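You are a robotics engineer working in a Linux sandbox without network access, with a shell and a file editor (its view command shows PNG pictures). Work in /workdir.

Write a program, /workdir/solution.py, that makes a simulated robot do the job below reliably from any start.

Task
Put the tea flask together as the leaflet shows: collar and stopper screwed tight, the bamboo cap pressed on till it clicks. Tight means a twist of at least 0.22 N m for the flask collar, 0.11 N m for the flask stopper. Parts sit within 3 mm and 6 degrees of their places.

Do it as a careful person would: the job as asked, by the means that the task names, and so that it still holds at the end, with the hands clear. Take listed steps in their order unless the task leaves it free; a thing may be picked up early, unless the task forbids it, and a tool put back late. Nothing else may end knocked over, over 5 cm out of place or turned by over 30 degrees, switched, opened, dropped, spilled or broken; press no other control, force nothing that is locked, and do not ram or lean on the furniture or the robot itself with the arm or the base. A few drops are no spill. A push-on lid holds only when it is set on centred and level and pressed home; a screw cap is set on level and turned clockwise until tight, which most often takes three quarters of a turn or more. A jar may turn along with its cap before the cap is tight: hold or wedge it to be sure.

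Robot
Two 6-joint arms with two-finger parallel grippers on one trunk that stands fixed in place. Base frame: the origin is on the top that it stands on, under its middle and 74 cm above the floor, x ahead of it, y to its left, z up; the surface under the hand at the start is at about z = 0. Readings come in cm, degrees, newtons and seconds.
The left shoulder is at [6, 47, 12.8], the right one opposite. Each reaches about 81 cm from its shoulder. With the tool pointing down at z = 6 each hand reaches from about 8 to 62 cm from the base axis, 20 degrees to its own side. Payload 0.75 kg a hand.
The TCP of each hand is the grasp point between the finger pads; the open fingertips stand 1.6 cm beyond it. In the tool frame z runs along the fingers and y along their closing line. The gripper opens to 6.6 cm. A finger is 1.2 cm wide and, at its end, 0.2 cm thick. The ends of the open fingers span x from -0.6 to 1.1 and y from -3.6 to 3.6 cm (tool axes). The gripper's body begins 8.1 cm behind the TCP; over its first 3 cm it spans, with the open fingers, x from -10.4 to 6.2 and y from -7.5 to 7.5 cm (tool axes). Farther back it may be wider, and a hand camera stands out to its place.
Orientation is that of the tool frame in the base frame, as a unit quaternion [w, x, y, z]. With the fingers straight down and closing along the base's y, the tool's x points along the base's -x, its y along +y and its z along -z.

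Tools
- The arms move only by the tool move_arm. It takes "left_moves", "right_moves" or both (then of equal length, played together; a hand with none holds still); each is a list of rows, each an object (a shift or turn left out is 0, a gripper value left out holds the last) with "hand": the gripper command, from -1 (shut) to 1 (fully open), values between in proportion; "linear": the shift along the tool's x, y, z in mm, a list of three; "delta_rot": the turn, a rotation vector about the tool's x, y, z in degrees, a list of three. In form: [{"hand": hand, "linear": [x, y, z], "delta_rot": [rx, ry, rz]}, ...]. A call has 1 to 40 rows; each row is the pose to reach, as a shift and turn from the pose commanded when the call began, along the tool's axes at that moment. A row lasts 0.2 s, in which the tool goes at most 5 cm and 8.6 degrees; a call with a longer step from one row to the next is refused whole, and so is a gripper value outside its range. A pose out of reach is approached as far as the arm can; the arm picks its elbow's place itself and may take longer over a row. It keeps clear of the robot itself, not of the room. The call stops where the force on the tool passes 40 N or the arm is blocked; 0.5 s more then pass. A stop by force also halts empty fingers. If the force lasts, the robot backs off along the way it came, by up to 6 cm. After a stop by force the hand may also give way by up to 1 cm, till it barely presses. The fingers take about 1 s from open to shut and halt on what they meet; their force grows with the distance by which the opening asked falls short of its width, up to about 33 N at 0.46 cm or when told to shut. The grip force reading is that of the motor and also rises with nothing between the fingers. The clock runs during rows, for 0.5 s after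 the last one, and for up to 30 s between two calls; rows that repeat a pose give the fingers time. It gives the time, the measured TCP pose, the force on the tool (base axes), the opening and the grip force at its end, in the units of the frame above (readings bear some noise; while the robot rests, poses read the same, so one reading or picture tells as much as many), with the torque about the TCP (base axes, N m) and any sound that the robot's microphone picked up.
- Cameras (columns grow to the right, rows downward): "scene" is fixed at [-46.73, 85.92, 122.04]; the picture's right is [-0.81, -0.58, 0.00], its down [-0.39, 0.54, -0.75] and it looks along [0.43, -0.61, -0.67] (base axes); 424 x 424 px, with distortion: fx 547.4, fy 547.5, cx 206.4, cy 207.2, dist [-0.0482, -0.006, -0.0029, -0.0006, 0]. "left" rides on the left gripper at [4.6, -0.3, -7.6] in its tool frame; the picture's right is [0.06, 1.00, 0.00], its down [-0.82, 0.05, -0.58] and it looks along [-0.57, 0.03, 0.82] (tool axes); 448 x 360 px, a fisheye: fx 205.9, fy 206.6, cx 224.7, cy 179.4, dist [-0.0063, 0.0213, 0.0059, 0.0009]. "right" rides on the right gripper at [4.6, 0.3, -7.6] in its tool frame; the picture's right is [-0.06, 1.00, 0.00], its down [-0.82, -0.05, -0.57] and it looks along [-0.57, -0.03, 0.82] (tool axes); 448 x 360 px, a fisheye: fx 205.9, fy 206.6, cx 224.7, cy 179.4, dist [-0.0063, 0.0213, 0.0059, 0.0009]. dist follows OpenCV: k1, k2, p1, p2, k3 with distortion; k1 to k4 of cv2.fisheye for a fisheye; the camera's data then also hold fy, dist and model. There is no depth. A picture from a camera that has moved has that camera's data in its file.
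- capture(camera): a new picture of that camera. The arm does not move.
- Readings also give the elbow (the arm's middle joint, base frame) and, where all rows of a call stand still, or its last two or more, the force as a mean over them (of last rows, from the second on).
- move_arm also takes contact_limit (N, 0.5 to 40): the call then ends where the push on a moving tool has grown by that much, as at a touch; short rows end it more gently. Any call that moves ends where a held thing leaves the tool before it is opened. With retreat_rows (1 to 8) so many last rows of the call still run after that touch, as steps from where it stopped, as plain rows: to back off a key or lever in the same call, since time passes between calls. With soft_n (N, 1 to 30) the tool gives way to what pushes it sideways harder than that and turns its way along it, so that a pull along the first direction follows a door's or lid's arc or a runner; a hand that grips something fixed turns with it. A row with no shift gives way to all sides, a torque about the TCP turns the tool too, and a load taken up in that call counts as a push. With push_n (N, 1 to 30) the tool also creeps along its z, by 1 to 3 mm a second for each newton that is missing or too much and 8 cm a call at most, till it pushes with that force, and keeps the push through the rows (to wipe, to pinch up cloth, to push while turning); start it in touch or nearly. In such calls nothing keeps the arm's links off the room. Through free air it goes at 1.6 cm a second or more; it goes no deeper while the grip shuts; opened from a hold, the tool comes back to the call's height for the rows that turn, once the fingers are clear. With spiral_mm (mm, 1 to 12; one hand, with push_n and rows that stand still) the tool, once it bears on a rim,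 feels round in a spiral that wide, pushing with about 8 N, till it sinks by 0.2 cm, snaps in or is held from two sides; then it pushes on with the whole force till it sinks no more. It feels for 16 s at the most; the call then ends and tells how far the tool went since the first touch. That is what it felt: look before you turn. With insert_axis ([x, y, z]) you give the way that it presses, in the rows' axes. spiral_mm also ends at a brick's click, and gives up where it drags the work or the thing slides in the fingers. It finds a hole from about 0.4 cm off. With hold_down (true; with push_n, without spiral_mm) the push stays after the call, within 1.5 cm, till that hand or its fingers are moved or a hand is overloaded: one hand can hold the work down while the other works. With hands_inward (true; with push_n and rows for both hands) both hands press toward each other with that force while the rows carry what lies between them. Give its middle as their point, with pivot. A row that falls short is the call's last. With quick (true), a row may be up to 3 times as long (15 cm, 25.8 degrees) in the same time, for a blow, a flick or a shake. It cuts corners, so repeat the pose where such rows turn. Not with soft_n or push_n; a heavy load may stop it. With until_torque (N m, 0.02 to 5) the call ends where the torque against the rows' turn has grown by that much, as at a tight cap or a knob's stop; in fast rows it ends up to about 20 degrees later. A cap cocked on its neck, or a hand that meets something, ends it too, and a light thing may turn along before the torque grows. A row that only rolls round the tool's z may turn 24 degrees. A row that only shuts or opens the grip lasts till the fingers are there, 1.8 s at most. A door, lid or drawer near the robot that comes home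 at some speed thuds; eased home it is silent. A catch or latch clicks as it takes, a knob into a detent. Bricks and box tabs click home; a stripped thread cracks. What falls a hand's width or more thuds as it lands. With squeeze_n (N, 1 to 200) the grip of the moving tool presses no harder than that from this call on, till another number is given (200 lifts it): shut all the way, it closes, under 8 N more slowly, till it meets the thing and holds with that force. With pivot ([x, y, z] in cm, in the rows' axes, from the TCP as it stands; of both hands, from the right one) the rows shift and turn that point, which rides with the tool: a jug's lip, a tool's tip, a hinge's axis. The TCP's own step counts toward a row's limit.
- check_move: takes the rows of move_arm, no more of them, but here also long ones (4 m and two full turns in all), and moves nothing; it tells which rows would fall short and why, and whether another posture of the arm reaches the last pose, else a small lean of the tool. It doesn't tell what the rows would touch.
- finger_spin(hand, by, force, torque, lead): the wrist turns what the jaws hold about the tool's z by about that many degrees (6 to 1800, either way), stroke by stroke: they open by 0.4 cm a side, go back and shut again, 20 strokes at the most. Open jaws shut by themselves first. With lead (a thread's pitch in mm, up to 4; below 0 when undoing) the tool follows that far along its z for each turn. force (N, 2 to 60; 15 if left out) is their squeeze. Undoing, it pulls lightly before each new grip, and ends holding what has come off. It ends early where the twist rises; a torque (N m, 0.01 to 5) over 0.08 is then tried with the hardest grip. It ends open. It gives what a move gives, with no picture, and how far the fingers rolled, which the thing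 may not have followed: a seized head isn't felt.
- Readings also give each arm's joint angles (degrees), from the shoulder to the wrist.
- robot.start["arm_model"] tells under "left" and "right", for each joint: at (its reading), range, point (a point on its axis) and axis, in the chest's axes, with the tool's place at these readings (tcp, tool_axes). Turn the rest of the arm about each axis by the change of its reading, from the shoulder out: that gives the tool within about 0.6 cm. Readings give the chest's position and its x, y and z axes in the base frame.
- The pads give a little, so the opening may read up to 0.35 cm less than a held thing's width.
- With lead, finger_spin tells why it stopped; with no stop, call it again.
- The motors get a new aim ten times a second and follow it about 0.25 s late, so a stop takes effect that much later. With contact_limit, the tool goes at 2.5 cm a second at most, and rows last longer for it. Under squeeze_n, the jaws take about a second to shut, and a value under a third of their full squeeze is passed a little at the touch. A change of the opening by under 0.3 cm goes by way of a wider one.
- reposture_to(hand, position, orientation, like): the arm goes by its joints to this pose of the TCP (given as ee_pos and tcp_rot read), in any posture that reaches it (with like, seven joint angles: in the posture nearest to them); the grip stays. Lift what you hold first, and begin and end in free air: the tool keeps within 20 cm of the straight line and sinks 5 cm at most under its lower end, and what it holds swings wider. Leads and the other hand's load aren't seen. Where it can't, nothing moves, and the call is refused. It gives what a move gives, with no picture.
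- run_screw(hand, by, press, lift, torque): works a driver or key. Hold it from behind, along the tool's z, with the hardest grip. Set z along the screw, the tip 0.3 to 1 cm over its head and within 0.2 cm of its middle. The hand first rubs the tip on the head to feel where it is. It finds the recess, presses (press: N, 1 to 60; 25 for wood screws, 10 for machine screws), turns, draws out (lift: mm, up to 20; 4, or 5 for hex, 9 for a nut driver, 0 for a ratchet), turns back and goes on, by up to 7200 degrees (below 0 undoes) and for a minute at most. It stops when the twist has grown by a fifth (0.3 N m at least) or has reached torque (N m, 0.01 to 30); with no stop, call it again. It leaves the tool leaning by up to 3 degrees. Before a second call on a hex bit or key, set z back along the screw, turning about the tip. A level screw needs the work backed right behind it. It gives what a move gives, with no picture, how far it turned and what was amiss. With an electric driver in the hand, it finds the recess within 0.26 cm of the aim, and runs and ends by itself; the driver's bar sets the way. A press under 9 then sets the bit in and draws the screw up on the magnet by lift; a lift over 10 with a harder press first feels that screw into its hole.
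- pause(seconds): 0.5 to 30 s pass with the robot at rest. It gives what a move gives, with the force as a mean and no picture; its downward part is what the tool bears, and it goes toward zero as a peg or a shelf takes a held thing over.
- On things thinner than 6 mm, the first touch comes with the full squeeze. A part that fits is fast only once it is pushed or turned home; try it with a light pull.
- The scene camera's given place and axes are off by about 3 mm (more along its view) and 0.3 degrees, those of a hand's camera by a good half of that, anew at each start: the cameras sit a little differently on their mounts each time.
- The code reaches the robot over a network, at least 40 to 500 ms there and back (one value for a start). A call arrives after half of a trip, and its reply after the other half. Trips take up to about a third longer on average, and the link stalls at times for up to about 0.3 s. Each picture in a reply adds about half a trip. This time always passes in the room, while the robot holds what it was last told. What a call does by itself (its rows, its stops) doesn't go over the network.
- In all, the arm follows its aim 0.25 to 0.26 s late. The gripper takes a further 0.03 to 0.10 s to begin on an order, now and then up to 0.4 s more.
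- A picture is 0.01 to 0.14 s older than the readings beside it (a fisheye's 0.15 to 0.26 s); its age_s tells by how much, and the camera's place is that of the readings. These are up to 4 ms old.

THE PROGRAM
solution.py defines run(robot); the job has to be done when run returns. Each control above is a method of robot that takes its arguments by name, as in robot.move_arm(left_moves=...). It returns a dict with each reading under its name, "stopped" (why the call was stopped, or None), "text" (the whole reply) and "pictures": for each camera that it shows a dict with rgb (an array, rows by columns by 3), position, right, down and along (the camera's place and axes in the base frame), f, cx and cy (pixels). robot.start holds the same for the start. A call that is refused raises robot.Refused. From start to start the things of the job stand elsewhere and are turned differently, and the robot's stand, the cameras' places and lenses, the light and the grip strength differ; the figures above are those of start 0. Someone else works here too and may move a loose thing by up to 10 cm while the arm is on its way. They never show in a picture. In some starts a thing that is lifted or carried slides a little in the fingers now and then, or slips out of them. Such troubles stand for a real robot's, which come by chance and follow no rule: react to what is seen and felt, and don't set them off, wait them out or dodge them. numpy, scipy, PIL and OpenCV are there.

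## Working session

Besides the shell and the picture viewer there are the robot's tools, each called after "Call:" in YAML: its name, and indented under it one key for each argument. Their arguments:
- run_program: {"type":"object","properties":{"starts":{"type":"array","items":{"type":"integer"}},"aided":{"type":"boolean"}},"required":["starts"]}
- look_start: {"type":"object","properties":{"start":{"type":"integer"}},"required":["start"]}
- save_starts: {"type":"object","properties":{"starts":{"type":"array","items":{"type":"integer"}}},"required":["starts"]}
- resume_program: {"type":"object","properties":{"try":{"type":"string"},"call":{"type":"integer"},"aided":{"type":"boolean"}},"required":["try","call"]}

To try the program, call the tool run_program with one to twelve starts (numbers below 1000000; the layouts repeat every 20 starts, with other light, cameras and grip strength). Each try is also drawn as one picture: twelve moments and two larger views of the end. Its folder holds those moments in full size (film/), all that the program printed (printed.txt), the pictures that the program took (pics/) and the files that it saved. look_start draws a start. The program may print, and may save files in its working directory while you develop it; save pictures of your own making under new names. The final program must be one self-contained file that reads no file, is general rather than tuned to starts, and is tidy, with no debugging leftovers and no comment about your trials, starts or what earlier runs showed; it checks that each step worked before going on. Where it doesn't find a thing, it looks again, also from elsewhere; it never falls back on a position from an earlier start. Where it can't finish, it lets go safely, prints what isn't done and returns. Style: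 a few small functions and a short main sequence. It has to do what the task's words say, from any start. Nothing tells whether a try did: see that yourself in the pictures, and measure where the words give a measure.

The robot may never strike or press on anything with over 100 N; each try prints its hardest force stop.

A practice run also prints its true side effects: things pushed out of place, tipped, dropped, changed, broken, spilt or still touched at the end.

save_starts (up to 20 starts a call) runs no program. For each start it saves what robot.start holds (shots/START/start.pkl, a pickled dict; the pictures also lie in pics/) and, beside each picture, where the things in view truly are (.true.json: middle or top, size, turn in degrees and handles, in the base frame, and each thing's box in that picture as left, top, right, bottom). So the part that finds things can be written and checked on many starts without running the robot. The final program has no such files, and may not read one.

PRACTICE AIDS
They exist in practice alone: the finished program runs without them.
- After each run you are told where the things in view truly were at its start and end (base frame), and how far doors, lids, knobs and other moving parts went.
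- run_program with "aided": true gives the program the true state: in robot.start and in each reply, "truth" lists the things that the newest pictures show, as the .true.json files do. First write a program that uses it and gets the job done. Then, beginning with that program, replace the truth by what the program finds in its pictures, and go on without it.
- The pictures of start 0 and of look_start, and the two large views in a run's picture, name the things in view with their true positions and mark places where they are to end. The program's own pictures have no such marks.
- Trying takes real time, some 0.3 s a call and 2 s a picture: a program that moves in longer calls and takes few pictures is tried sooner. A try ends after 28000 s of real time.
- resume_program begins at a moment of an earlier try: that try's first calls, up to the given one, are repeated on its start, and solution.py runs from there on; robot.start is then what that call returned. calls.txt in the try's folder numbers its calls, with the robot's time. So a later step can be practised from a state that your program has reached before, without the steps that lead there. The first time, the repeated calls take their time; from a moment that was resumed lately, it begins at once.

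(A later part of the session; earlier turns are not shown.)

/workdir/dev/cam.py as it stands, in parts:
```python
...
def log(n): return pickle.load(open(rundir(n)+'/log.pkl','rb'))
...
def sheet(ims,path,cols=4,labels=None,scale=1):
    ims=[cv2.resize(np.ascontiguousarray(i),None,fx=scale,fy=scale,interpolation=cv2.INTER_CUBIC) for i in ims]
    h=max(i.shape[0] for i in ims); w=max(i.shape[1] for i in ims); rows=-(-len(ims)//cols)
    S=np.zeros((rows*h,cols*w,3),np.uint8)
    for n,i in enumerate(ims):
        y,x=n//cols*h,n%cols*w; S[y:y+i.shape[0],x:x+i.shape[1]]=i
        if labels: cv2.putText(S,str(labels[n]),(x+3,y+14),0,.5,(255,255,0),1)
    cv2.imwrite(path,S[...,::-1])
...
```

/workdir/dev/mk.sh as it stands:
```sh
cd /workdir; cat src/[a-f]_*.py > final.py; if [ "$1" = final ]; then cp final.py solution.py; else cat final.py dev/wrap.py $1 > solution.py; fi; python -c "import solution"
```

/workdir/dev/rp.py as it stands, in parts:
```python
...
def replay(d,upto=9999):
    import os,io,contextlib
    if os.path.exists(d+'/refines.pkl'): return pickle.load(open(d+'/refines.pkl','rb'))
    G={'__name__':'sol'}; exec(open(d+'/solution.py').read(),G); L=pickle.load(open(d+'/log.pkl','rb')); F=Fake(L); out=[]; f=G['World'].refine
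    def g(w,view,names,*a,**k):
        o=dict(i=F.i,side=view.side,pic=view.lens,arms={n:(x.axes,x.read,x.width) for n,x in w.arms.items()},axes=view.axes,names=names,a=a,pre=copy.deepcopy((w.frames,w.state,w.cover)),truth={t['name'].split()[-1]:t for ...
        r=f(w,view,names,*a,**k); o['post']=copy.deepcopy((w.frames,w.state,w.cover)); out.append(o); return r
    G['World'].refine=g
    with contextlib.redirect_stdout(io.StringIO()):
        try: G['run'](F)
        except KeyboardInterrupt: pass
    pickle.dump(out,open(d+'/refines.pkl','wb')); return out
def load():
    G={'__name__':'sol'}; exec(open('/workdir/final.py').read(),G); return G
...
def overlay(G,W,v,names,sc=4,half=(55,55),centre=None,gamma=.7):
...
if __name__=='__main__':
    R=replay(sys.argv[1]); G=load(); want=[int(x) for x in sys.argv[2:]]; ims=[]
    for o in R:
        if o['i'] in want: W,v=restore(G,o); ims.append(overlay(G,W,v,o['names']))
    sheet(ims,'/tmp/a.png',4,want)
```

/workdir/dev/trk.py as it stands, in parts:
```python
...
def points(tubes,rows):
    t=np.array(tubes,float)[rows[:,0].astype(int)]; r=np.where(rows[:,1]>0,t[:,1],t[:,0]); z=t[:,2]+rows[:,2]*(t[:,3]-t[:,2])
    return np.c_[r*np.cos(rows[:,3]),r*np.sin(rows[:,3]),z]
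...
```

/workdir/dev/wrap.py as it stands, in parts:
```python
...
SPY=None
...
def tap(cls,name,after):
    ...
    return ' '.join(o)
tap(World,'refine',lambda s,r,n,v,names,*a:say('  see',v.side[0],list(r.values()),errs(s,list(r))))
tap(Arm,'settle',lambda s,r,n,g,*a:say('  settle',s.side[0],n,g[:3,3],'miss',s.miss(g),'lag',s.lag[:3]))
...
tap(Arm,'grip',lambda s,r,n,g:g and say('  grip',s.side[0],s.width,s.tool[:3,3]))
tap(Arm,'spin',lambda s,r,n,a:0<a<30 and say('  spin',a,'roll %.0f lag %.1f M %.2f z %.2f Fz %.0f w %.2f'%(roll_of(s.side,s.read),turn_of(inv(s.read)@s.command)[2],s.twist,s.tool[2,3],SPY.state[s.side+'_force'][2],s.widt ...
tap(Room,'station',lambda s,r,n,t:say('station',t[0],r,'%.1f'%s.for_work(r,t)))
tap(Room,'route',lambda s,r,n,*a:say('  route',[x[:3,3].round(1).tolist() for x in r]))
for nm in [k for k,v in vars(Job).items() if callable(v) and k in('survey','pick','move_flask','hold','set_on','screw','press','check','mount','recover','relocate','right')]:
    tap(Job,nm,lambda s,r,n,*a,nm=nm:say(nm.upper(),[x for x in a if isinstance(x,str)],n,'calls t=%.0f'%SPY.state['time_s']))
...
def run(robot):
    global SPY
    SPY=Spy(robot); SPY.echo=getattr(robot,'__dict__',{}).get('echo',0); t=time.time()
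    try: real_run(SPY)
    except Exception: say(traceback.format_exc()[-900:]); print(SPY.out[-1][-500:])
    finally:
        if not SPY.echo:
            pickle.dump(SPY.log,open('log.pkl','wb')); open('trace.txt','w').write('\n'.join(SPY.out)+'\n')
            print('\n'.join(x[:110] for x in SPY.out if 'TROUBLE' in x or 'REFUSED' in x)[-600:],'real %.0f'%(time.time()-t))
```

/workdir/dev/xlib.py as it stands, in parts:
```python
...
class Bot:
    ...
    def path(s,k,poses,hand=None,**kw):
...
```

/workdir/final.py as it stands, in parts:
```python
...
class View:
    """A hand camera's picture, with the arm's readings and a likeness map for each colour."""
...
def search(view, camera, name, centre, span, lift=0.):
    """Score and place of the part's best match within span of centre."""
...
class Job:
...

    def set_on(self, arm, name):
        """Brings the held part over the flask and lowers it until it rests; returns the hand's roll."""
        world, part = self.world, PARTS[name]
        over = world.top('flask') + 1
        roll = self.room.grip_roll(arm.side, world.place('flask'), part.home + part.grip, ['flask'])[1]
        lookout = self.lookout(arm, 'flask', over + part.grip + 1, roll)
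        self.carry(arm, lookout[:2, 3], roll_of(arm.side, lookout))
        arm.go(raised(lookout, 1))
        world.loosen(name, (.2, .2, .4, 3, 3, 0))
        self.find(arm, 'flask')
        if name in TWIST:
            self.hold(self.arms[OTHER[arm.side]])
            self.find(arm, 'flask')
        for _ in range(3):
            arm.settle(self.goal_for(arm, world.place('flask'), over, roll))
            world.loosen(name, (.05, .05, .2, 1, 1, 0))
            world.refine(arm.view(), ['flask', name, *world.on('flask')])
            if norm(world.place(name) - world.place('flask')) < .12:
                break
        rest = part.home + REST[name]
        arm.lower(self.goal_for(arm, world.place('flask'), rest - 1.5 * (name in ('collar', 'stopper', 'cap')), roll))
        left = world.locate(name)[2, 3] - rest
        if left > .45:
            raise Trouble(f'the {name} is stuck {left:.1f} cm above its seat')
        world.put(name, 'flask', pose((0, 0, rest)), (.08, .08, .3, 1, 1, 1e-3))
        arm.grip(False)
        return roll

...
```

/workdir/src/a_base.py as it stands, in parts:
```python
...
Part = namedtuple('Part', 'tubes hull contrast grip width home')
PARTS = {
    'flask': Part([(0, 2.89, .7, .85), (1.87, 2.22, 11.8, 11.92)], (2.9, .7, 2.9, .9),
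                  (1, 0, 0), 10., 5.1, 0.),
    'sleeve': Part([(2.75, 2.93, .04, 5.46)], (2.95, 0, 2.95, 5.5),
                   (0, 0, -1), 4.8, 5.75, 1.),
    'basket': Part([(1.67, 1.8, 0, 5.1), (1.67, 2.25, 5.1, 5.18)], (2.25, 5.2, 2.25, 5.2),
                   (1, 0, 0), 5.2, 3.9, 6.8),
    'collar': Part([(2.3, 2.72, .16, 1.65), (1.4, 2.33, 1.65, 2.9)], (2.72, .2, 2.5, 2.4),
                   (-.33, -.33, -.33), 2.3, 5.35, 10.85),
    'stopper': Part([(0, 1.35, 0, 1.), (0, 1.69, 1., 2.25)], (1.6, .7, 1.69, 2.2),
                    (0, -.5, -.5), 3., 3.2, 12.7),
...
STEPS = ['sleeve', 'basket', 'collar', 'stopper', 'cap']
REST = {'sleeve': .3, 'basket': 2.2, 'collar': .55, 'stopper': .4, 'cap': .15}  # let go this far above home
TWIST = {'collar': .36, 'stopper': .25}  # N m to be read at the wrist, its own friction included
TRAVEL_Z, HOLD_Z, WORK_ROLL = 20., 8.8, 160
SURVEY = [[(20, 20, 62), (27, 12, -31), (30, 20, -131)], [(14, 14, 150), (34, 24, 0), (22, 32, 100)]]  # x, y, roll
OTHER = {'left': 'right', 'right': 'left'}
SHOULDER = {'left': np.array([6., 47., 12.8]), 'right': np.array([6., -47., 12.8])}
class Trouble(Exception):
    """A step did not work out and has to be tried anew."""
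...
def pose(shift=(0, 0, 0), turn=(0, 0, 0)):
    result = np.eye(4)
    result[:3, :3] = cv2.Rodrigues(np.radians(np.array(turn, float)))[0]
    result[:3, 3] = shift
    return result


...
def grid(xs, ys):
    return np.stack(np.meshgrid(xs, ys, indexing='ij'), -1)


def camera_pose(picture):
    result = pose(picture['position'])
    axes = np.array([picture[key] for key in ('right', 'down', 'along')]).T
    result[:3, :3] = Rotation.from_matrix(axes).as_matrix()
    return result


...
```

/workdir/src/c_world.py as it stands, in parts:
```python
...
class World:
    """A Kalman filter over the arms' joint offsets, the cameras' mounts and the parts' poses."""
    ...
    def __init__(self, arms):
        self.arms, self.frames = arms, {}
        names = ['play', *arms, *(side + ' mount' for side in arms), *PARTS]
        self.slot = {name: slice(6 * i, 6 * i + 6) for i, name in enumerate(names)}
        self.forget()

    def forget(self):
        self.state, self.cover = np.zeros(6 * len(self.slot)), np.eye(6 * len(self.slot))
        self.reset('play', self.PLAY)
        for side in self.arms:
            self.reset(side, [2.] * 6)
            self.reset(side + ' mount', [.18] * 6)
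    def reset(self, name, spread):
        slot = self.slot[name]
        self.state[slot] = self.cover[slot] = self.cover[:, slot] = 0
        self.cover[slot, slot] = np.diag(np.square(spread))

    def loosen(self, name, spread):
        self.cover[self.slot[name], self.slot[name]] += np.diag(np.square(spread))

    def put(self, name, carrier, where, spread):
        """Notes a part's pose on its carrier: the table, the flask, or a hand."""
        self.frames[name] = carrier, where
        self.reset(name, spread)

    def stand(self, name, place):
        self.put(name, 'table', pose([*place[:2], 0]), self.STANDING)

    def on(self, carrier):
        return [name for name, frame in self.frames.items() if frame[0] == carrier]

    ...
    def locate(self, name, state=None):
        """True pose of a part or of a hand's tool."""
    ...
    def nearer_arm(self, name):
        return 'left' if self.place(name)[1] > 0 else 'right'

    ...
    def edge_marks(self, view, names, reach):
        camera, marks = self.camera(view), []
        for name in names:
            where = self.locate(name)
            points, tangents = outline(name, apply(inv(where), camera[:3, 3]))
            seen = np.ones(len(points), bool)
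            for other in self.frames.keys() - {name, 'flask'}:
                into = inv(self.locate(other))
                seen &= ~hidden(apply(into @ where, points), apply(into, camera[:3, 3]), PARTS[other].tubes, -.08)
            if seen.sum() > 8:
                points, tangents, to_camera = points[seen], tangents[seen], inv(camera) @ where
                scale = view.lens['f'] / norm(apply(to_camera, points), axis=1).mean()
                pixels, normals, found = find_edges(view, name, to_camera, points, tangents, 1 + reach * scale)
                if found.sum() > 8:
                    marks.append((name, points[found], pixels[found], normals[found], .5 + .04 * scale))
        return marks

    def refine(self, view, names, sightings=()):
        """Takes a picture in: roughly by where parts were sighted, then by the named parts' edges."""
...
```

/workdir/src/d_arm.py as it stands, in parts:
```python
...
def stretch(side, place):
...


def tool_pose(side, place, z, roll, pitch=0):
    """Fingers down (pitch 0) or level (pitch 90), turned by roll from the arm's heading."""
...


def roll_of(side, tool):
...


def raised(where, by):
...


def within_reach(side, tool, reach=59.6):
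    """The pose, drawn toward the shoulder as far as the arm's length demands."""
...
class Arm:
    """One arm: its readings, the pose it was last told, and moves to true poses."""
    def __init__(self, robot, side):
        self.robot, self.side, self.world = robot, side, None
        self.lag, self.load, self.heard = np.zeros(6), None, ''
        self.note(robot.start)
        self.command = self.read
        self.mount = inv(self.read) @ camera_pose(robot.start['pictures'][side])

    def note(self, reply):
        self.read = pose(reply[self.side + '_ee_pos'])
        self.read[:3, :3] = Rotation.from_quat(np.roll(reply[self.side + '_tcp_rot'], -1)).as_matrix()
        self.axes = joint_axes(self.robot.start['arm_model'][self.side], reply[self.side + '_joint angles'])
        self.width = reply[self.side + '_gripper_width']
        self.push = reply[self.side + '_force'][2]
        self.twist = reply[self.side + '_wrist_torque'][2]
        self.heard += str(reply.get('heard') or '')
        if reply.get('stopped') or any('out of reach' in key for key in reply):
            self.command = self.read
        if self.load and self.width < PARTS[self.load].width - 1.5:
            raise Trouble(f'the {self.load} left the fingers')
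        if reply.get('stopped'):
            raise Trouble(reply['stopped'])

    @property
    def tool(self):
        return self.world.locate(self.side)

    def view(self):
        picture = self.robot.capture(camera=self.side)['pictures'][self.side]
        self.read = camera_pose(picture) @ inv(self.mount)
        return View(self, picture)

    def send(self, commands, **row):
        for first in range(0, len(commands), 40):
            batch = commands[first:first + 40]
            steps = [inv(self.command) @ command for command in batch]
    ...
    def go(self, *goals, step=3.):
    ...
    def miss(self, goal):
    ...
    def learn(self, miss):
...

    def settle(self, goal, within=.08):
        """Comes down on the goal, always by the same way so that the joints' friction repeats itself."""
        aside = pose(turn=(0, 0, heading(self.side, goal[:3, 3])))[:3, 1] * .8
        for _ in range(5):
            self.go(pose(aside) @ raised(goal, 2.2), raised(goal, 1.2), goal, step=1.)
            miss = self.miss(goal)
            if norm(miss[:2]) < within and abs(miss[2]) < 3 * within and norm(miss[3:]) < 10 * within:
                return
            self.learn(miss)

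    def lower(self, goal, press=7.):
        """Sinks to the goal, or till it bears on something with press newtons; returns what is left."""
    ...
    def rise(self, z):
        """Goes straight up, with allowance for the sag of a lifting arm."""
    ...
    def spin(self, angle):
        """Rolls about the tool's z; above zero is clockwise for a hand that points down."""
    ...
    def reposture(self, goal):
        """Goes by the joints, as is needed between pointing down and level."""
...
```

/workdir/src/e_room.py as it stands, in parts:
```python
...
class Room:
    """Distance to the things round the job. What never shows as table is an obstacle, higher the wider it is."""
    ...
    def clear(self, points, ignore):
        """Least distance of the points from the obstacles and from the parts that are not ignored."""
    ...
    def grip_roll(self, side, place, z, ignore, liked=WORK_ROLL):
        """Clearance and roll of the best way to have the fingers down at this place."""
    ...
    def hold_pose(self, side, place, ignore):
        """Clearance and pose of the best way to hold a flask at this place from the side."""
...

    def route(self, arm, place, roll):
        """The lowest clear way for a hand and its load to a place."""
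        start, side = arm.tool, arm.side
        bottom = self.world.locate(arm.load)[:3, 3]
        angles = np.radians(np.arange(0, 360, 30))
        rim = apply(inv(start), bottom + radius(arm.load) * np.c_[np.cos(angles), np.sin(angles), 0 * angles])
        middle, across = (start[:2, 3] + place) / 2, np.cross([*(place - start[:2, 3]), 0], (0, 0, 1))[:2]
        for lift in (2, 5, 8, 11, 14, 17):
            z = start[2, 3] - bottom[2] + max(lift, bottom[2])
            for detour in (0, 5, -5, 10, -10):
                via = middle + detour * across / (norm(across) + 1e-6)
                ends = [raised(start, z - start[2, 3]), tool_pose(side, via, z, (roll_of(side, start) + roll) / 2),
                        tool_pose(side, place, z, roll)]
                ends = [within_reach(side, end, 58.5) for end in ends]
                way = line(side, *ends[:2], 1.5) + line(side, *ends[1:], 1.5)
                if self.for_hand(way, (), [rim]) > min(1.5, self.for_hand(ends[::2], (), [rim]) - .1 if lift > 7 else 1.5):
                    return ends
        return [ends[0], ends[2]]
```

```bash
cd /workdir; python - <<'E'
import re
def sub(f,a,b,n=1):
    s=open(f).read(); assert s.count(a)>=1,(f,a); open(f,'w').write(s.replace(a,b) if n==0 else s.replace(a,b,n))
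A='src/a_base.py'
sub(A,"(0, 0, -1), 4.8, 5.75, 1.)","(-.5, 1, -.5), 4.8, 5.75, 1.)")
sub(A,"Part([(1.67, 1.8, 0, 5.1), (1.67, 2.25, 5.1, 5.18)], (2.25, 5.2, 2.25, 5.2),\n                   (1, 0, 0),","Part([(0, 1.8, 0, 5.1), (1.67, 2.25, 5.1, 5.18)], (2.25, 5.2, 2.25, 5.2),\n                   (1, 0, -.6),")
sub(A,"[(2.3, 2.72, .16, 1.65), (1.4, 2.33, 1.65, 2.9)]","[(0, 2.72, .16, 1.65), (0, 2.33, 1.65, 2.9)]")
sub(A,"(0, 1.35, 0, 1.)","(0, 1.42, 0, 1.)")
sub(A,"TWIST = {'collar': .36, 'stopper': .25}  # N m to be read at the wrist, its own friction included",
"TWIST = {'collar': .38, 'stopper': .26}  # N m to be read at the wrist, its own friction included\nTHREAD = {'collar': 720, 'stopper': 540}  # about how far each turns till it is tight")
D='src/d_arm.py'
sub(D,"        self.mount = inv(self.read) @ camera_pose(robot.start['pictures'][side])\n","")
sub(D,"""        picture = self.robot.capture(camera=self.side)['pictures'][self.side]
        self.read = camera_pose(picture) @ inv(self.mount)
        return View(self, picture)""","""        return View(self, self.robot.capture(camera=self.side)['pictures'][self.side])""")
sub(D,"""        if self.load and self.width < PARTS[self.load].width - 1.5:
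            raise Trouble(f'the {self.load} left the fingers')
""","""        if self.load and (self.width < PARTS[self.load].width - 1.5 or 'left the tool' in reply['text']):
            name, self.load = self.load, None
            raise Trouble(f'the {name} left the fingers')
""")
sub(D,"def settle(self, goal, within=.08):","def settle(self, goal, within=.1):")
sub(D,"""    def view(self):""","""    @property
    def level(self):
        return self.read[2, 2] > -.7

    def view(self):""")
C='src/c_world.py'
sub(C,"""        self.arms, self.frames = arms, {}
        names = ['play', *arms, *(side + ' mount' for side in arms), *PARTS]
        self.slot = {name: slice(6 * i, 6 * i + 6) for i, name in enumerate(names)}
        self.forget()

    def forget(self):
        self.state, self.cover = np.zeros(6 * len(self.slot)), np.eye(6 * len(self.slot))
        self.reset('play', self.PLAY)
        for side in self.arms:
""","""        self.arms, self.frames = arms, {}
        names = ['play', *arms, *(side + ' mount' for side in arms), *PARTS]
        self.slot = {name: slice(6 * i, 6 * i + 6) for i, name in enumerate(names)}
        self.state, self.cover = np.zeros(6 * len(names)), np.eye(6 * len(names))
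        self.reset('play', self.PLAY)
        for side in arms:
""")
sub(C,"""                    marks.append((name, points[found], pixels[found], normals[found], .5 + .04 * scale))
        return marks
""","""                    marks.append((name, points[found], pixels[found], normals[found], .5 + .04 * scale))
        return marks
""")
E
cat > src/f_job.py <<'E'


# ---------------------------------------------------------------- the job

class Job:
    def __init__(self, robot):
        self.arms = {side: Arm(robot, side) for side in SHOULDER}
        self.world, self.room = World(self.arms), None
        self.turned, self.fast = dict.fromkeys(TWIST, 0), set()
        for arm in self.arms.values():
            arm.world = self.world

    # ---- looking

    def sight(self, view, name, centre, span):
        """Score and place of a standing thing in a picture; the flask also shows by what is on it."""
        camera, world = self.world.camera(view), self.world
        shown = [(name, 0)] + [(part, world.lift(part)) for part in world.on(name)]
        return max((search(view, camera, part, centre, span, lift) for part, lift in shown), key=lambda found: found[0])

    def take_in(self, view, span=1.5, moved=.7):
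        """Updates the world from a picture and returns the standing things that were seen."""
        world, sightings = self.world, []
        for name in world.on('table'):
            score, place = self.sight(view, name, world.place(name), span)
            if score < .55:
                score, place = self.sight(view, name, world.place(name), 12)
                score *= score > SURE
            if score > .55:
                if norm(place - world.place(name)) > moved:
                    world.stand(name, place)
                sightings.append((name, place))
        seen = [name for name, _ in sightings]
        world.refine(view, seen + world.on('flask') * ('flask' in seen) + world.on(view.side), sightings)
        return seen

    def find(self, arm, name):
        self.world.loosen(name, (.3, .3, 0, 0, 0, 0))
        if name not in self.take_in(arm.view()):
            raise Trouble(f'the {name} is not where it was')

    def tour(self, stops):
        """Pictures of the table from above, taken by both hands."""
        views = []
        for side, arm in self.arms.items():
            mirror = 1 if side == 'left' else -1
            for x, y, roll in stops:
                tool = tool_pose(side, (x, y * mirror), 31, roll * mirror)
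                arm.go(tool)
                if not self.room and (x, y, roll) == stops[0]:
                    arm.reposture(tool)
                views.append(arm.view())
            self.park(arm)
        return views

    def discover(self, views, name):
        """Looks for a part all over the table and, if it is next in turn, on the flask."""
        world = self.world
        score, place = max((self.sight(view, name, np.array([24., 0.]), 42) for view in views), key=lambda found: found[0])
        if score > SURE:
            world.stand(name, place)
        elif self.room and name == STEPS[len(set(world.on('flask')) - {name})]:
            lifts = PARTS[name].home + np.arange(0, 1.6, .5)
            score, lift = max((search(view, world.camera(view), name, world.place('flask'), 1.2, lift)[0], lift)
                              for view in views for lift in lifts)
            world.put(name, 'flask', pose((0, 0, lift)), (.2, .2, 1, 2, 2, 1e-3))
        return score > SURE

    def survey(self):
        """Finds the parts that are not mounted yet, and the room round them."""
        views, world = [], self.world
        for stops in SURVEY:
            views += self.tour(stops)
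            missing = [name for name in PARTS if name not in self.fast and not self.discover(views, name)]
            if not missing:
                seen = sum((self.take_in(view, span=7, moved=8) for view in views), [])
                if min(seen.count(name) for name in world.on('table')) > 1:
                    break
        if missing:
            raise Trouble(f'the {missing[0]} is nowhere to be seen standing upright')
        self.room = Room(world, views)

    def lookout(self, arm, name, z, roll):
        """A pose near a thing from which the hand's camera sees it past the fingers."""
        over = tool_pose(arm.side, self.world.place(name), z, roll)
        return min((within_reach(arm.side, over @ pose((-4.5, y, 0)), 58.5) for y in (7, -7)),
                   key=lambda tool: norm(tool[:2, 3] - arm.tool[:2, 3]))

    # ---- handling

    def park(self, arm):
        if arm.level:
            return self.unhold(arm)
        arm.rise(TRAVEL_Z)
        roll = np.clip(roll_of(arm.side, arm.tool), -WORK_ROLL, WORK_ROLL)
        arm.go(tool_pose(arm.side, SHOULDER[arm.side][:2] * (2.3, .6), 30, roll))

    def pick(self, arm, name):
        world, side = self.world, arm.side
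        handle = 'collar' if name == 'flask' and 'collar' in world.on('flask') else name
        grip, whole = world.lift(handle) + PARTS[handle].grip, world.frames[name][0] == 'table' and name or 'flask'
        top = world.top(whole)
        arm.rise(TRAVEL_Z)
        roll = self.room.grip_roll(side, world.place(name), grip, [whole])[1]
        arm.go(within_reach(side, tool_pose(side, world.place(name), TRAVEL_Z + 1, roll) @ pose((-2, 0, 0)), 58.5))
        self.find(arm, whole)
        roll = self.room.grip_roll(side, world.place(name), grip, [whole], roll)[1]
        for _ in range(3):
            place = world.place(name)
            if norm(place - arm.tool[:2, 3]) > 1:
                arm.go(within_reach(side, tool_pose(side, place, max(arm.tool[2, 3], top + 3), roll), 58.5))
            arm.settle(tool_pose(side, place, top + 2.5, roll), .12)
            self.find(arm, whole)
            if norm(world.place(name) - place) > 1.5:
                raise Trouble(f'the {name} was moved')
            if norm(world.place(name) - arm.tool[:2, 3]) < .2:
                break
        if arm.lower(tool_pose(side, world.place(name), grip, roll)) > .5:
            raise Trouble(f'the fingers were stopped short of the {name}')
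        arm.grip(True)
        if abs(arm.width - PARTS[handle].width) > .7:
            raise Trouble(f'the grip on the {name} is {arm.width:.1f} cm wide')
        held = inv(arm.tool) @ world.locate(name)
        held[1, 3] = 0
        arm.load = name
        world.put(name, side, held, (.15, .15, .15, 1, 1, 1e-3))
        if whole != name:
            arm.rise(top + 1 + PARTS[name].grip)

    def carry(self, arm, place, roll):
        ends = self.room.route(arm, place, roll)
        arm.rise(ends[0][2, 3])
        arm.go(*(raised(end, .8) for end in ends[1:]))

    def goal_for(self, arm, place, z, roll):
        """The tool's pose that has its load upright at this place, its bottom at z."""
        held = inv(arm.tool) @ self.world.locate(arm.load)
        goal = tool_pose(arm.side, place, 0, roll)
        lean = np.cross((goal @ held)[:3, 2], (0, 0, 1))
        goal = pose(turn=np.degrees(lean) * (norm(lean) > .03)) @ goal
        return pose([*place, z] - (goal @ held)[:3, 3]) @ goal

    def set_down(self, arm, place):
        """Stands the hand's load on the table."""
        name = arm.load
        grip = arm.tool[2, 3] - self.world.locate(name)[2, 3]
        roll = self.room.grip_roll(arm.side, place, grip, (), roll_of(arm.side, arm.tool))[1]
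        self.carry(arm, place, roll)
        arm.settle(self.goal_for(arm, place, 1.5, roll), .25)
        arm.lower(self.goal_for(arm, place, -2, roll), 5)
        self.world.stand(name, self.world.place(name))
        arm.grip(False)

    def hold(self, arm):
        """Takes the flask from the side, by the glass above the sleeve."""
        tool = self.room.hold_pose(arm.side, self.world.place('flask'), ['flask'])[1]
        arm.reposture(raised(tool @ pose((0, 0, -16)), 13))
        arm.go(raised(tool @ pose((0, 0, -6)), 3))
        arm.settle(tool @ pose((0, 0, -5.5)), .15)
        for back in (2.5, 0):
            goal = tool @ pose((0, 0, -back))
            arm.go(goal, step=1)
            arm.learn(arm.miss(goal) * (1, 1, .5, 0, 0, 0))
        arm.go(tool)
        arm.grip(True)
        if abs(arm.width - PARTS['flask'].width) > .6:
            raise Trouble(f'the hold on the flask is {arm.width:.1f} cm wide')

    def unhold(self, arm):
        arm.grip(False)
        back = arm.tool @ pose((0, 0, -6))
        if back[2, 3] < TRAVEL_Z:
            arm.go(raised(back, .5), raised(back @ pose((0, 0, -4)), 14), step=1.5)
        arm.reposture(tool_pose(arm.side, SHOULDER[arm.side][:2] * (2.8, .55), 27, 0))

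    def let_go(self):
        """Puts down what is carried and takes both hands clear, the upper one first."""
        for arm in sorted(self.arms.values(), key=lambda arm: arm.level):
            arm.lag *= 0
            if arm.load:
                if arm.load != 'flask' and norm(self.world.place(arm.load) - self.world.place('flask')) < 5:
                    arm.rise(self.world.top('flask') + PARTS[arm.load].grip + 2)
                self.set_down(arm, self.room.free_place(arm))
            if arm.width < 6:
                arm.grip(False)
            if self.room:
                self.park(arm)
            else:
                arm.rise(TRAVEL_Z + 8)

    # ---- mounting

    def work_roll(self, arm, name):
        return self.room.grip_roll(arm.side, self.world.place('flask'), PARTS[name].home + PARTS[name].grip, ['flask'])[1]

    def set_on(self, arm, name):
        """Brings the held part over the flask and lowers it until it rests."""
        world, part = self.world, PARTS[name]
        over, roll, place = world.top('flask') + 1, self.work_roll(arm, name), world.place('flask')
        lookout = self.lookout(arm, 'flask', over + part.grip + 1, roll)
        self.carry(arm, lookout[:2, 3], roll_of(arm.side, lookout))
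        arm.go(raised(lookout, 1))
        world.loosen(name, (.2, .2, .4, 3, 3, 0))
        self.find(arm, 'flask')
        if norm(world.place('flask') - place) > 1.5:
            raise Trouble('the flask was moved')
        if name in TWIST:
            self.hold(self.arms[OTHER[arm.side]])
            self.find(arm, 'flask')
        for _ in range(3):
            arm.settle(self.goal_for(arm, world.place('flask'), over, roll))
            world.loosen(name, (.05, .05, .2, 1, 1, 0))
            world.refine(arm.view(), ['flask', name, *world.on('flask')])
            if norm(world.place(name) - world.place('flask')) < .15:
                break
        rest = part.home + REST[name]
        arm.lower(self.goal_for(arm, world.place('flask'), rest - 1.5 * (name in (*TWIST, 'cap')), roll))
        left = world.locate(name)[2, 3] - rest
        if left > .45:
            raise Trouble(f'the {name} is stuck {left:.1f} cm above its seat')
        world.put(name, 'flask', pose((0, 0, rest)), (.08, .08, .3, 1, 1, 1e-3))
        arm.grip(False)

    def screw(self, arm, name):
        """Turns the part clockwise, stroke by stroke, until the twist has grown enough."""
        part = PARTS[name]
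        while self.turned[name] < 2.5 * THREAD[name]:
            z = part.home + REST[name] * max(1 - self.turned[name] / THREAD[name], 0) + part.grip
            arm.spin(roll_of(arm.side, arm.read) - WORK_ROLL)
            arm.settle(tool_pose(arm.side, self.world.place('flask'), z, WORK_ROLL), .15)
            arm.grip(True)
            if abs(arm.width - part.width) > .5:
                raise Trouble(f'the grip on the {name} is {arm.width:.1f} cm wide')
            arm.send([raised(arm.command, -.6)])
            self.fast.add(name)
            last = 0
            while roll_of(arm.side, arm.read) > 12 - WORK_ROLL:
                step = 3 if last > .15 else 7 if self.turned[name] > THREAD[name] - 70 else 19
                arm.spin(step)
                self.turned[name] += step
                if min(last + .1, arm.twist) > TWIST[name]:
                    arm.spin(-2)
                    return arm.grip(False)
                last = arm.twist
            arm.grip(False)
        raise Trouble(f'the {name} does not get tight')

    def press(self, arm):
        """Presses on the middle of the cap with shut fingers until it clicks."""
        top, place, roll = self.world.top('flask'), self.world.place('flask'), self.work_roll(arm, 'cap')
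        arm.rise(top + 2.5)
        arm.grip(True)
        arm.settle(tool_pose(arm.side, place, top + 2.3, roll), .12)
        arm.lower(tool_pose(arm.side, place, top - 1, roll))
        while 'snap' not in arm.heard and arm.push < 32 and arm.tool[2, 3] > top:
            arm.send([raised(arm.command, -.25)])
        arm.rise(top + 3)
        arm.grip(False)
        if 'snap' not in arm.heard:
            raise Trouble('the cap did not click')

    def check(self, arm, name):
        """Looks whether the part sits at its height on the flask."""
        world, home = self.world, PARTS[name].home
        arm.rise(world.top('flask') + 2.5)
        arm.go(self.lookout(arm, 'flask', max(world.top('flask') + 4, 17), self.work_roll(arm, name)))
        world.put(name, 'flask', pose((0, 0, home)), (.1, .1, .4, 1.5, 1.5, 1e-3))
        self.find(arm, 'flask')
        if abs(world.locate(name)[2, 3] - home) > .5:
            raise Trouble(f'the {name} sits {world.locate(name)[2, 3] - home:.1f} cm off its height')
        self.fast.add(name)

    def mount(self, name):
        world = self.world
        station = self.room.station(STEPS[STEPS.index(name):])
        if norm(station - world.place('flask')) > .1:
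            arm = self.arms[world.nearer_arm('flask')]
            self.pick(arm, 'flask')
            self.set_down(arm, station)
            self.park(arm)
        arm = self.arms[world.nearer_arm(name)]
        holder = self.arms[OTHER[arm.side]]
        if name not in self.fast:
            self.pick(arm, name)
            arm.heard = ''
            self.set_on(arm, name)
        if name in TWIST:
            if not holder.level:
                self.check_flask(arm, name)
                self.hold(holder)
            self.screw(arm, name)
            arm.rise(world.top('flask') + 2.5)
            self.unhold(holder)
        if name == 'cap' and 'snap' not in arm.heard:
            self.press(arm)
        self.check(arm, name)
        self.park(arm)


def attempt(job, name, errors):
    """Mounts one part; after a trouble it lets go, looks anew and tries again."""
    for tries in range(TRIES):
        try:
            if tries or not job.room:
                job.let_go()
                job.survey()
            job.mount(name)
            return True
        except errors as trouble:
            print(f'Mounting the {name}: {trouble}')
    return False


def run(robot):
    job, errors = Job(robot), (Trouble, robot.Refused)
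    for index, name in enumerate(STEPS):
        if not attempt(job, name, errors):
            print('Not done:', ', '.join(STEPS[index:]))
            break
    for _ in range(TRIES):
        try:
            return job.let_go()
        except errors as trouble:
            print(f'Letting go: {trouble}')
E
python - <<'E'
def sub(f,a,b,n=1):
    s=open(f).read(); assert s.count(a)>=1,(f,a); open(f,'w').write(s.replace(a,b) if n==0 else s.replace(a,b,n))
sub('src/a_base.py',"TRAVEL_Z, HOLD_Z, WORK_ROLL = 20., 8.8, 160","TRAVEL_Z, HOLD_Z, WORK_ROLL = 20., 8.8, 160\nSURE, TRIES = .7, 5  # match score that leaves no doubt; attempts for each part")
F='src/f_job.py'
sub(F,"""                self.check_flask(arm, name)
                self.hold(holder)
""","""                self.look_at_flask(arm, name)
                self.hold(holder)
                self.find(arm, 'flask')
                arm.go(tool_pose(arm.side, world.place('flask'), world.top('flask') + 3, roll_of(arm.side, arm.tool)))
""")
sub(F,"""        world, home = self.world, PARTS[name].home
        arm.rise(world.top('flask') + 2.5)
        arm.go(self.lookout(arm, 'flask', max(world.top('flask') + 4, 17), self.work_roll(arm, name)))
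        world.put(name, 'flask', pose((0, 0, home)), (.1, .1, .4, 1.5, 1.5, 1e-3))
        self.find(arm, 'flask')
""","""        world, home = self.world, PARTS[name].home
        world.put(name, 'flask', pose((0, 0, home)), (.1, .1, .4, 1.5, 1.5, 1e-3))
        self.look_at_flask(arm, name)
""")
sub(F,"""    def set_on(self""","""    def look_at_flask(self, arm, name):
        top = self.world.top('flask')
        arm.rise(top + 3)
        arm.go(self.lookout(arm, 'flask', top + 5, self.work_roll(arm, name)))
        self.find(arm, 'flask')

    def set_on(self""")
sub('src/e_room.py',"""    def route(self""","""    def free_place(self, arm):
        \"\"\"A roomy place near a hand to put its load down.\"\"\"
        places = grid(np.arange(8, 40, 2.), np.arange(-30, 31, 2.)).reshape(-1, 2)
        places = places[(abs(stretch(arm.side, places) - 38) < 12) & (places[:, 1] * SHOULDER[arm.side][1] > 0)]
        return max(places, key=lambda place: min(self.clear(np.array([[*place, 1.]]), ()), 9)
                   - norm(place - arm.tool[:2, 3]) / 20)

    def route(self""")
W='dev/wrap.py'
sub(W,"tap(World,'refine',","""import copy
REF=[]
_f=World.refine
def _g(w,view,names,*a,**k):
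    o=dict(i=len(SPY.log)-1,side=view.side,pic=view.lens,arms={n:(x.axes,x.read,x.width) for n,x in w.arms.items()},axes=view.axes,names=names,a=a,pre=copy.deepcopy((w.frames,w.state,w.cover)),truth={t['name'].split()[-1]:t for t in SPY.log[-1]['r'].get('truth') or []})
    r=_f(w,view,names,*a,**k); o['post']=copy.deepcopy((w.frames,w.state,w.cover)); REF.append(o); return r
World.refine=_g
tap(World,'refine',""")
sub(W,"pickle.dump(SPY.log,open('log.pkl','wb'));","pickle.dump((SPY.log,REF),open('log.pkl','wb'));")
sub(W,"('survey','pick','move_flask','hold','set_on','screw','press','check','mount','recover','relocate','right')","('survey','pick','set_down','hold','set_on','screw','press','check','mount','let_go','right')")
sub(W,"lambda s,r,n,a:0<a<30 and","lambda s,r,n,a:(a in(3,7) or a==19 and s.twist>.13) and")
sub(W,"print('\\n'.join(x[:110] for x in SPY.out if 'TROUBLE' in x or 'REFUSED' in x)[-600:],'real %.0f'%(time.time()-t))","print('real %.0f'%(time.time()-t))")
sub('dev/rp.py',"    if os.path.exists(d+'/refines.pkl'): return pickle.load(open(d+'/refines.pkl','rb'))\n","    if os.path.exists(d+'/refines.pkl'): return pickle.load(open(d+'/refines.pkl','rb'))\n    return pickle.load(open(d+'/log.pkl','rb'))[1]\n")
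sub('dev/rp.py',"ims.append(overlay(G,W,v,o['names']))\n    sheet(ims,'/tmp/a.png',4,want)","ims.append(overlay(G,W,v,o['names'])); got.append(o['i'])\n    sheet([cv2.resize(i,(400,400),interpolation=cv2.INTER_AREA) for i in ims],'/tmp/a.png',4,got)")
sub('dev/rp.py',"; ims=[]\n","; ims=[]; got=[]\n")
E
cat dev/dz.py; sh dev/mk.sh
```

```text
import sys; from cam import *
L=pickle.load(open(sys.argv[1]+'/log.pkl','rb')); k=sys.argv[2]
for i in range(int(sys.argv[3]),int(sys.argv[4])+1):
    e=L[i]; r=e['r']
    if e['name']=='move_arm' and k+'_moves' in e['k']: m=e['k'][k+'_moves']; print(i,len(m),np.round(m[-1]['linear'],1),r[k+'_ee_pos'],r[k+'_force'],r[k+'_wrist_torque'],r[k+'_joint angles'],r[k+'_gripper_width'])
```

```bash
cd /workdir; python - <<'E'
def sub(f,a,b,n=1):
    s=open(f).read(); assert s.count(a)>=1,(f,a); open(f,'w').write(s.replace(a,b) if n==0 else s.replace(a,b,n))
F='src/f_job.py'
sub(F,"def discover(self, views, name):","def discover(self, views, name, in_turn):")
sub(F,"elif self.room and name == STEPS[len(set(world.on('flask')) - {name})]:","elif self.room and in_turn:")
sub(F,"def survey(self):","def survey(self, step):")
sub(F,"not self.discover(views, name)]","not self.discover(views, name, name == step)]")
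sub(F,"job.survey()","job.survey(name)")
sub('dev/dz.py',"'rb'));","'rb'))[0];")
E
sh dev/mk.sh
```

```text
(no output)
```

Call:
run_program:
  starts: [3,0,2,4]
  aided: true

```text
start 3: the program ran to its end; ended at 488 s after 209 calls; force stops 0; side effects: none; picture: runs/016_start3/film.png
truly, at the start (base frame, cm): glass flask middle [28.4, -5.4, 6.0], turned 42.0 degrees; grip sleeve middle [36.8, 26.7, 2.8], turned -46.0 degrees; leaf basket middle [29.2, -26.5, 2.7], turned -71.0 degrees; flask collar middle [20.6, 11.2, 1.5], turned -91.0 degrees; flask stopper middle [38.0, -3.6, 1.2], turned 161.0 degrees; bamboo flask cap middle [24.0, 20.7, 1.7], turned -14.0 degrees; tea flask leaflet middle [52.1, -6.8, 13.3], turned -89.0 degrees
truly, at the end (base frame, cm): glass flask middle [27.9, 0.0, 6.0], turned 45.0 degrees; grip sleeve middle [27.9, 0.0, 3.8], turned -78.0 degrees; leaf basket middle [29.2, -26.5, 2.7], turned -71.0 degrees; flask collar middle [20.6, 11.2, 1.5], turned -91.0 degrees; flask stopper middle [38.0, -3.6, 1.2], turned 161.0 degrees; bamboo flask cap middle [24.0, 20.7, 1.7], turned -14.0 degrees; dark wedge middle [31.2, 46.0, 1.9], turned -100.0 degrees; press block middle [23.0, 52.0, 3.1], turned -96.0 degrees; short mould wall middle [32.0, 55.0, 1.8], turned -10.0 degrees; long mould wall middle [40.0, 50.5, 3.6], turned -93.0 degrees
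Mounting the sleeve: the flask is not where it was
Mounting the sleeve: the flask is nowhere to be seen standing upright
Mounting the sleeve: the flask is nowhere to be seen standing upright
Mounting the sleeve: the flask is nowhere to be seen standing upright
Mounting the sleeve: the flask is nowhere to be seen standing upright
Not done: sleeve, basket, collar, stopper, cap
real 341

start 0: the program ran to its end; ended at 709 s after 355 calls; force stops 1, the hardest at 48 N; side effects: none; picture: runs/016_start0/film.png
truly, at the start (base frame, cm): glass flask middle [21.0, 9.6, 6.0], turned 135.0 degrees; grip sleeve middle [17.0, -2.9, 2.8], turned 36.0 degrees; leaf basket middle [27.7, -7.0, 2.7], turned 118.0 degrees; flask collar middle [38.7, 8.4, 1.5], turned -30.0 degrees; flask stopper middle [32.6, -18.0, 1.2], turned 54.0 degrees; bamboo flask cap middle [14.5, -17.3, 1.7], turned -179.0 degrees; tea flask leaflet middle [48.2, -22.8, 13.3], turned -94.0 degrees; dark wedge middle [31.2, 26.0, 1.9], turned -100.0 degrees; press block middle [23.0, 32.0, 3.1], turned -96.0 degrees; long mould wall middle [40.0, 30.5, 3.6], turned -93.0 degrees; short mould wall middle [32.0, 35.0, 1.8], turned -10.0 degrees
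truly, at the end (base frame, cm): glass flask middle [24.7, 1.8, 6.0], turned 132.0 degrees; grip sleeve middle [24.7, 1.9, 3.8], turned -142.0 degrees; leaf basket middle [24.6, 1.8, 9.5], turned -155.0 degrees; flask collar middle [24.7, 1.8, 12.2], turned -57.0 degrees; flask stopper middle [32.6, -18.0, 1.2], turned 54.0 degrees; bamboo flask cap middle [14.5, -17.3, 1.7], turned -179.0 degrees; press block middle [23.0, 32.0, 3.1], turned -96.0 degrees; dark wedge middle [31.2, 26.0, 1.9], turned -100.0 degrees; short mould wall middle [32.0, 35.0, 1.8], turned -10.0 degrees; tea flask leaflet middle [48.2, -22.8, 13.3], turned -94.0 degrees; long mould wall middle [40.0, 30.5, 3.6], turned -93.0 degrees; iron mould bed middle [31.0, 51.0, 1.9], turned -90.0 degrees
Mounting the collar: the collar sits -0.6 cm off its height
Mounting the collar: the flask is not where it was
Mounting the collar: the flask is not where it was
Mounting the collar: the flask is not where it was
Mounting the collar: stopped in row 5 (left hand): the force on the tool passed its limit at 48 N (the readings are from after the stop); the commanded pose is now the measured one
Not done: collar, stopper, cap
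real 558

start 2: the program ran to its end; ended at 666 s after 390 calls; force stops 0; side effects: none; picture: runs/016_start2/film.png
truly, at the start (base frame, cm): glass flask middle [23.8, 8.4, 6.0], turned 57.0 degrees; grip sleeve middle [7.0, 15.4, 2.8], turned 31.0 degrees; leaf basket middle [35.6, -3.9, 2.7], turned -149.0 degrees; flask collar middle [40.0, 22.9, 1.5], turned -157.0 degrees; flask stopper middle [23.1, -17.1, 1.2], turned -137.0 degrees; bamboo flask cap middle [26.2, -4.1, 1.7], turned 166.0 degrees; tea flask leaflet middle [56.0, -6.2, 13.3], turned -94.0 degrees; dark wedge middle [31.2, 46.0, 1.9], turned -100.0 degrees
truly, at the end (base frame, cm): glass flask middle [18.1, 2.8, 6.0], turned 44.0 degrees; grip sleeve middle [18.1, 2.8, 3.8], turned 45.0 degrees; leaf basket middle [18.1, 2.7, 9.5], turned -138.0 degrees; flask collar middle [18.1, 2.8, 12.2], turned 153.0 degrees; bamboo flask cap middle [18.1, 2.8, 14.2], turned 42.0 degrees; dark wedge middle [31.2, 46.0, 1.9], turned -100.0 degrees; press block middle [23.0, 52.0, 3.1], turned -96.0 degrees; short mould wall middle [32.0, 55.0, 1.8], turned -10.0 degrees; long mould wall middle [40.0, 50.5, 3.6], turned -93.0 degrees
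real 599

start 4: the program ran to its end; ended at 707 s after 414 calls; force stops 0; side effects: none; picture: runs/016_start4/film.png
truly, at the start (base frame, cm): glass flask middle [16.7, 16.6, 6.0], turned -119.0 degrees; grip sleeve middle [22.7, 6.8, 2.8], turned -92.0 degrees; leaf basket middle [31.6, -6.9, 2.7], turned 133.0 degrees; flask collar middle [41.5, 26.2, 1.5], turned 175.0 degrees; flask stopper middle [31.6, 4.9, 1.2], turned -98.0 degrees; bamboo flask cap middle [21.0, -8.9, 1.7], turned -104.0 degrees; long mould wall middle [40.0, 50.5, 3.6], turned -93.0 degrees; dark wedge middle [31.2, 46.0, 1.9], turned -100.0 degrees; short mould wall middle [32.0, 55.0, 1.8], turned -10.0 degrees; press block middle [23.0, 52.0, 3.1], turned -96.0 degrees; iron mould bed middle [31.0, 71.0, 1.9], turned -90.0 degrees; brick mould leaflet middle [59.4, 71.0, 13.3], turned -90.0 degrees; steel lock bar middle [42.5, 73.0, 0.5], turned -2.0 degrees
truly, at the end (base frame, cm): glass flask middle [17.7, -0.1, 6.0], turned -124.0 degrees; grip sleeve middle [17.7, -0.2, 3.8], turned 96.0 degrees; leaf basket middle [17.6, -0.1, 9.5], turned 158.0 degrees; flask collar middle [17.7, -0.1, 12.2], turned 129.0 degrees; flask stopper middle [17.7, -0.1, 13.9], turned 147.0 degrees; bamboo flask cap middle [17.7, -0.1, 14.2], turned -2.0 degrees; dark wedge middle [31.2, 46.0, 1.9], turned -100.0 degrees; press block middle [23.0, 52.0, 3.1], turned -96.0 degrees; short mould wall middle [32.0, 55.0, 1.8], turned -10.0 degrees; long mould wall middle [40.0, 50.5, 3.6], turned -93.0 degrees
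Mounting the cap: the cap left the fingers
real 616
```

```bash
cd /workdir; grep -v "spin" runs/016_start3/trace.txt | cut -c1-170 | sed -n '6,50p'
```

```text
17   see r [141, 76, 56, 64, 64] fla[-0.45  0.06  0.  ] sle[-0.21  0.06  0.01] bas[-0.55  0.04  0.01] col[-0.4   0.16 -0.06] cap[-0.36  0.13 -0.  ]
17   see r [140, 96, 56, 60, 66] fla[-0.63  0.05 -0.  ] bas[-0.82  0.03  0.01] col[-0.51  0.18 -0.07] sto[-0.62 -0.05  0.  ] cap[-0.43  0.15 -0.  ]
17 SURVEY ['sleeve'] 16 calls t=27
17 station sleeve [27.  0.] 2.0
19   see r [139, 64, 31] fla[-0.59  0.07  0.  ] col[-0.49  0.2  -0.07] sto[-0.61 -0.01  0.  ]
23   settle r 3 [27.81 -5.33 14.42] miss [-0.   -0.05  0.27 -0.09  0.04 -0.27] lag [ 0.11 -0.03  0.94]
24   see r [141, 63, 44] fla[-0.62  0.1   0.01] col[-0.48  0.22 -0.08] sto[-0.62  0.03  0.  ]
33   lower r 9 [27.77 -5.29 10.  ] miss [ 0.08  0.02 -0.02] F [2.2, 2.0, 4.6]
34   grip r 5.17 [27.73 -5.36  9.95]
34 PICK ['flask'] 17 calls t=60
34   route [[27.7, -5.4, 11.9], [27.4, -2.7, 11.9], [27.0, 0.0, 11.9]]
37   settle r 1 [27.08  0.08 11.44] miss [-0.04 -0.   -0.5  -0.91  0.47 -0.28] lag [ 0.11 -0.03  0.94]
42   lower r 5 [27.08  0.08  7.94] miss [-0.08 -0.12 -1.96] F [-1.7, -3.3, 11.8]
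43 SET_DOWN [] 9 calls t=72
48   see l [48, 64, 64] sle[-0.25  0.01  0.01] col[-0.43  0.19 -0.08] cap[-0.36  0.14 -0.01]
54   settle l 5 [36.55 26.71  7.96] miss [ 0.29 -0.07 -0.07  0.08 -0.15  0.21] lag [ 0.13 -0.23  0.06]
55   see l [78] sle[-0.34  0.04  0.01]
61   lower l 6 [36.46 26.74  4.8 ] miss [ 0.04 -0.07  0.02] F [1.4, -1.7, 4.6]
62   grip l 5.79 [36.37 26.8   4.71]
62 PICK ['sleeve'] 17 calls t=112
62   route [[36.4, 26.8, 12.7], [35.1, 16.1, 12.7], [33.8, 5.4, 12.7]]
66   see l [140, 55] fla[-0.53  0.12  0.  ] sle[-0.52  0.   -0.  ]t2.3/2 z13.50
70   settle l 4 [27.21  0.2  17.54] miss [-0.03  0.07 -0.23  0.29 -0.07  0.29] lag [-0.12  0.08  1.65]
71   see l [91, 55] fla[-0.55  0.1   0.  ] sle[-0.52  0.02  0.05]t0.1/0 z13.15
82   lower l 11 [27.17  0.18  5.9 ] miss [ 0.06  0.02 -0.08] F [0.0, -1.2, 4.6]
83 SET_ON ['sleeve'] 21 calls t=146
86   see l [47] cap[-0.33  0.12 -0.01]
86 TROUBLE in check the flask is not where it was
89 LET_GO [] 3 calls t=156
117 TROUBLE in survey the flask is nowhere to be seen standing upright
119 LET_GO [] 2 calls t=245
147 TROUBLE in survey the flask is nowhere to be seen standing upright
149 LET_GO [] 2 calls t=327
177 TROUBLE in survey the flask is nowhere to be seen standing upright
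179 LET_GO [] 2 calls t=408
207 TROUBLE in survey the flask is nowhere to be seen standing upright
209 LET_GO [] 2 calls t=488
```

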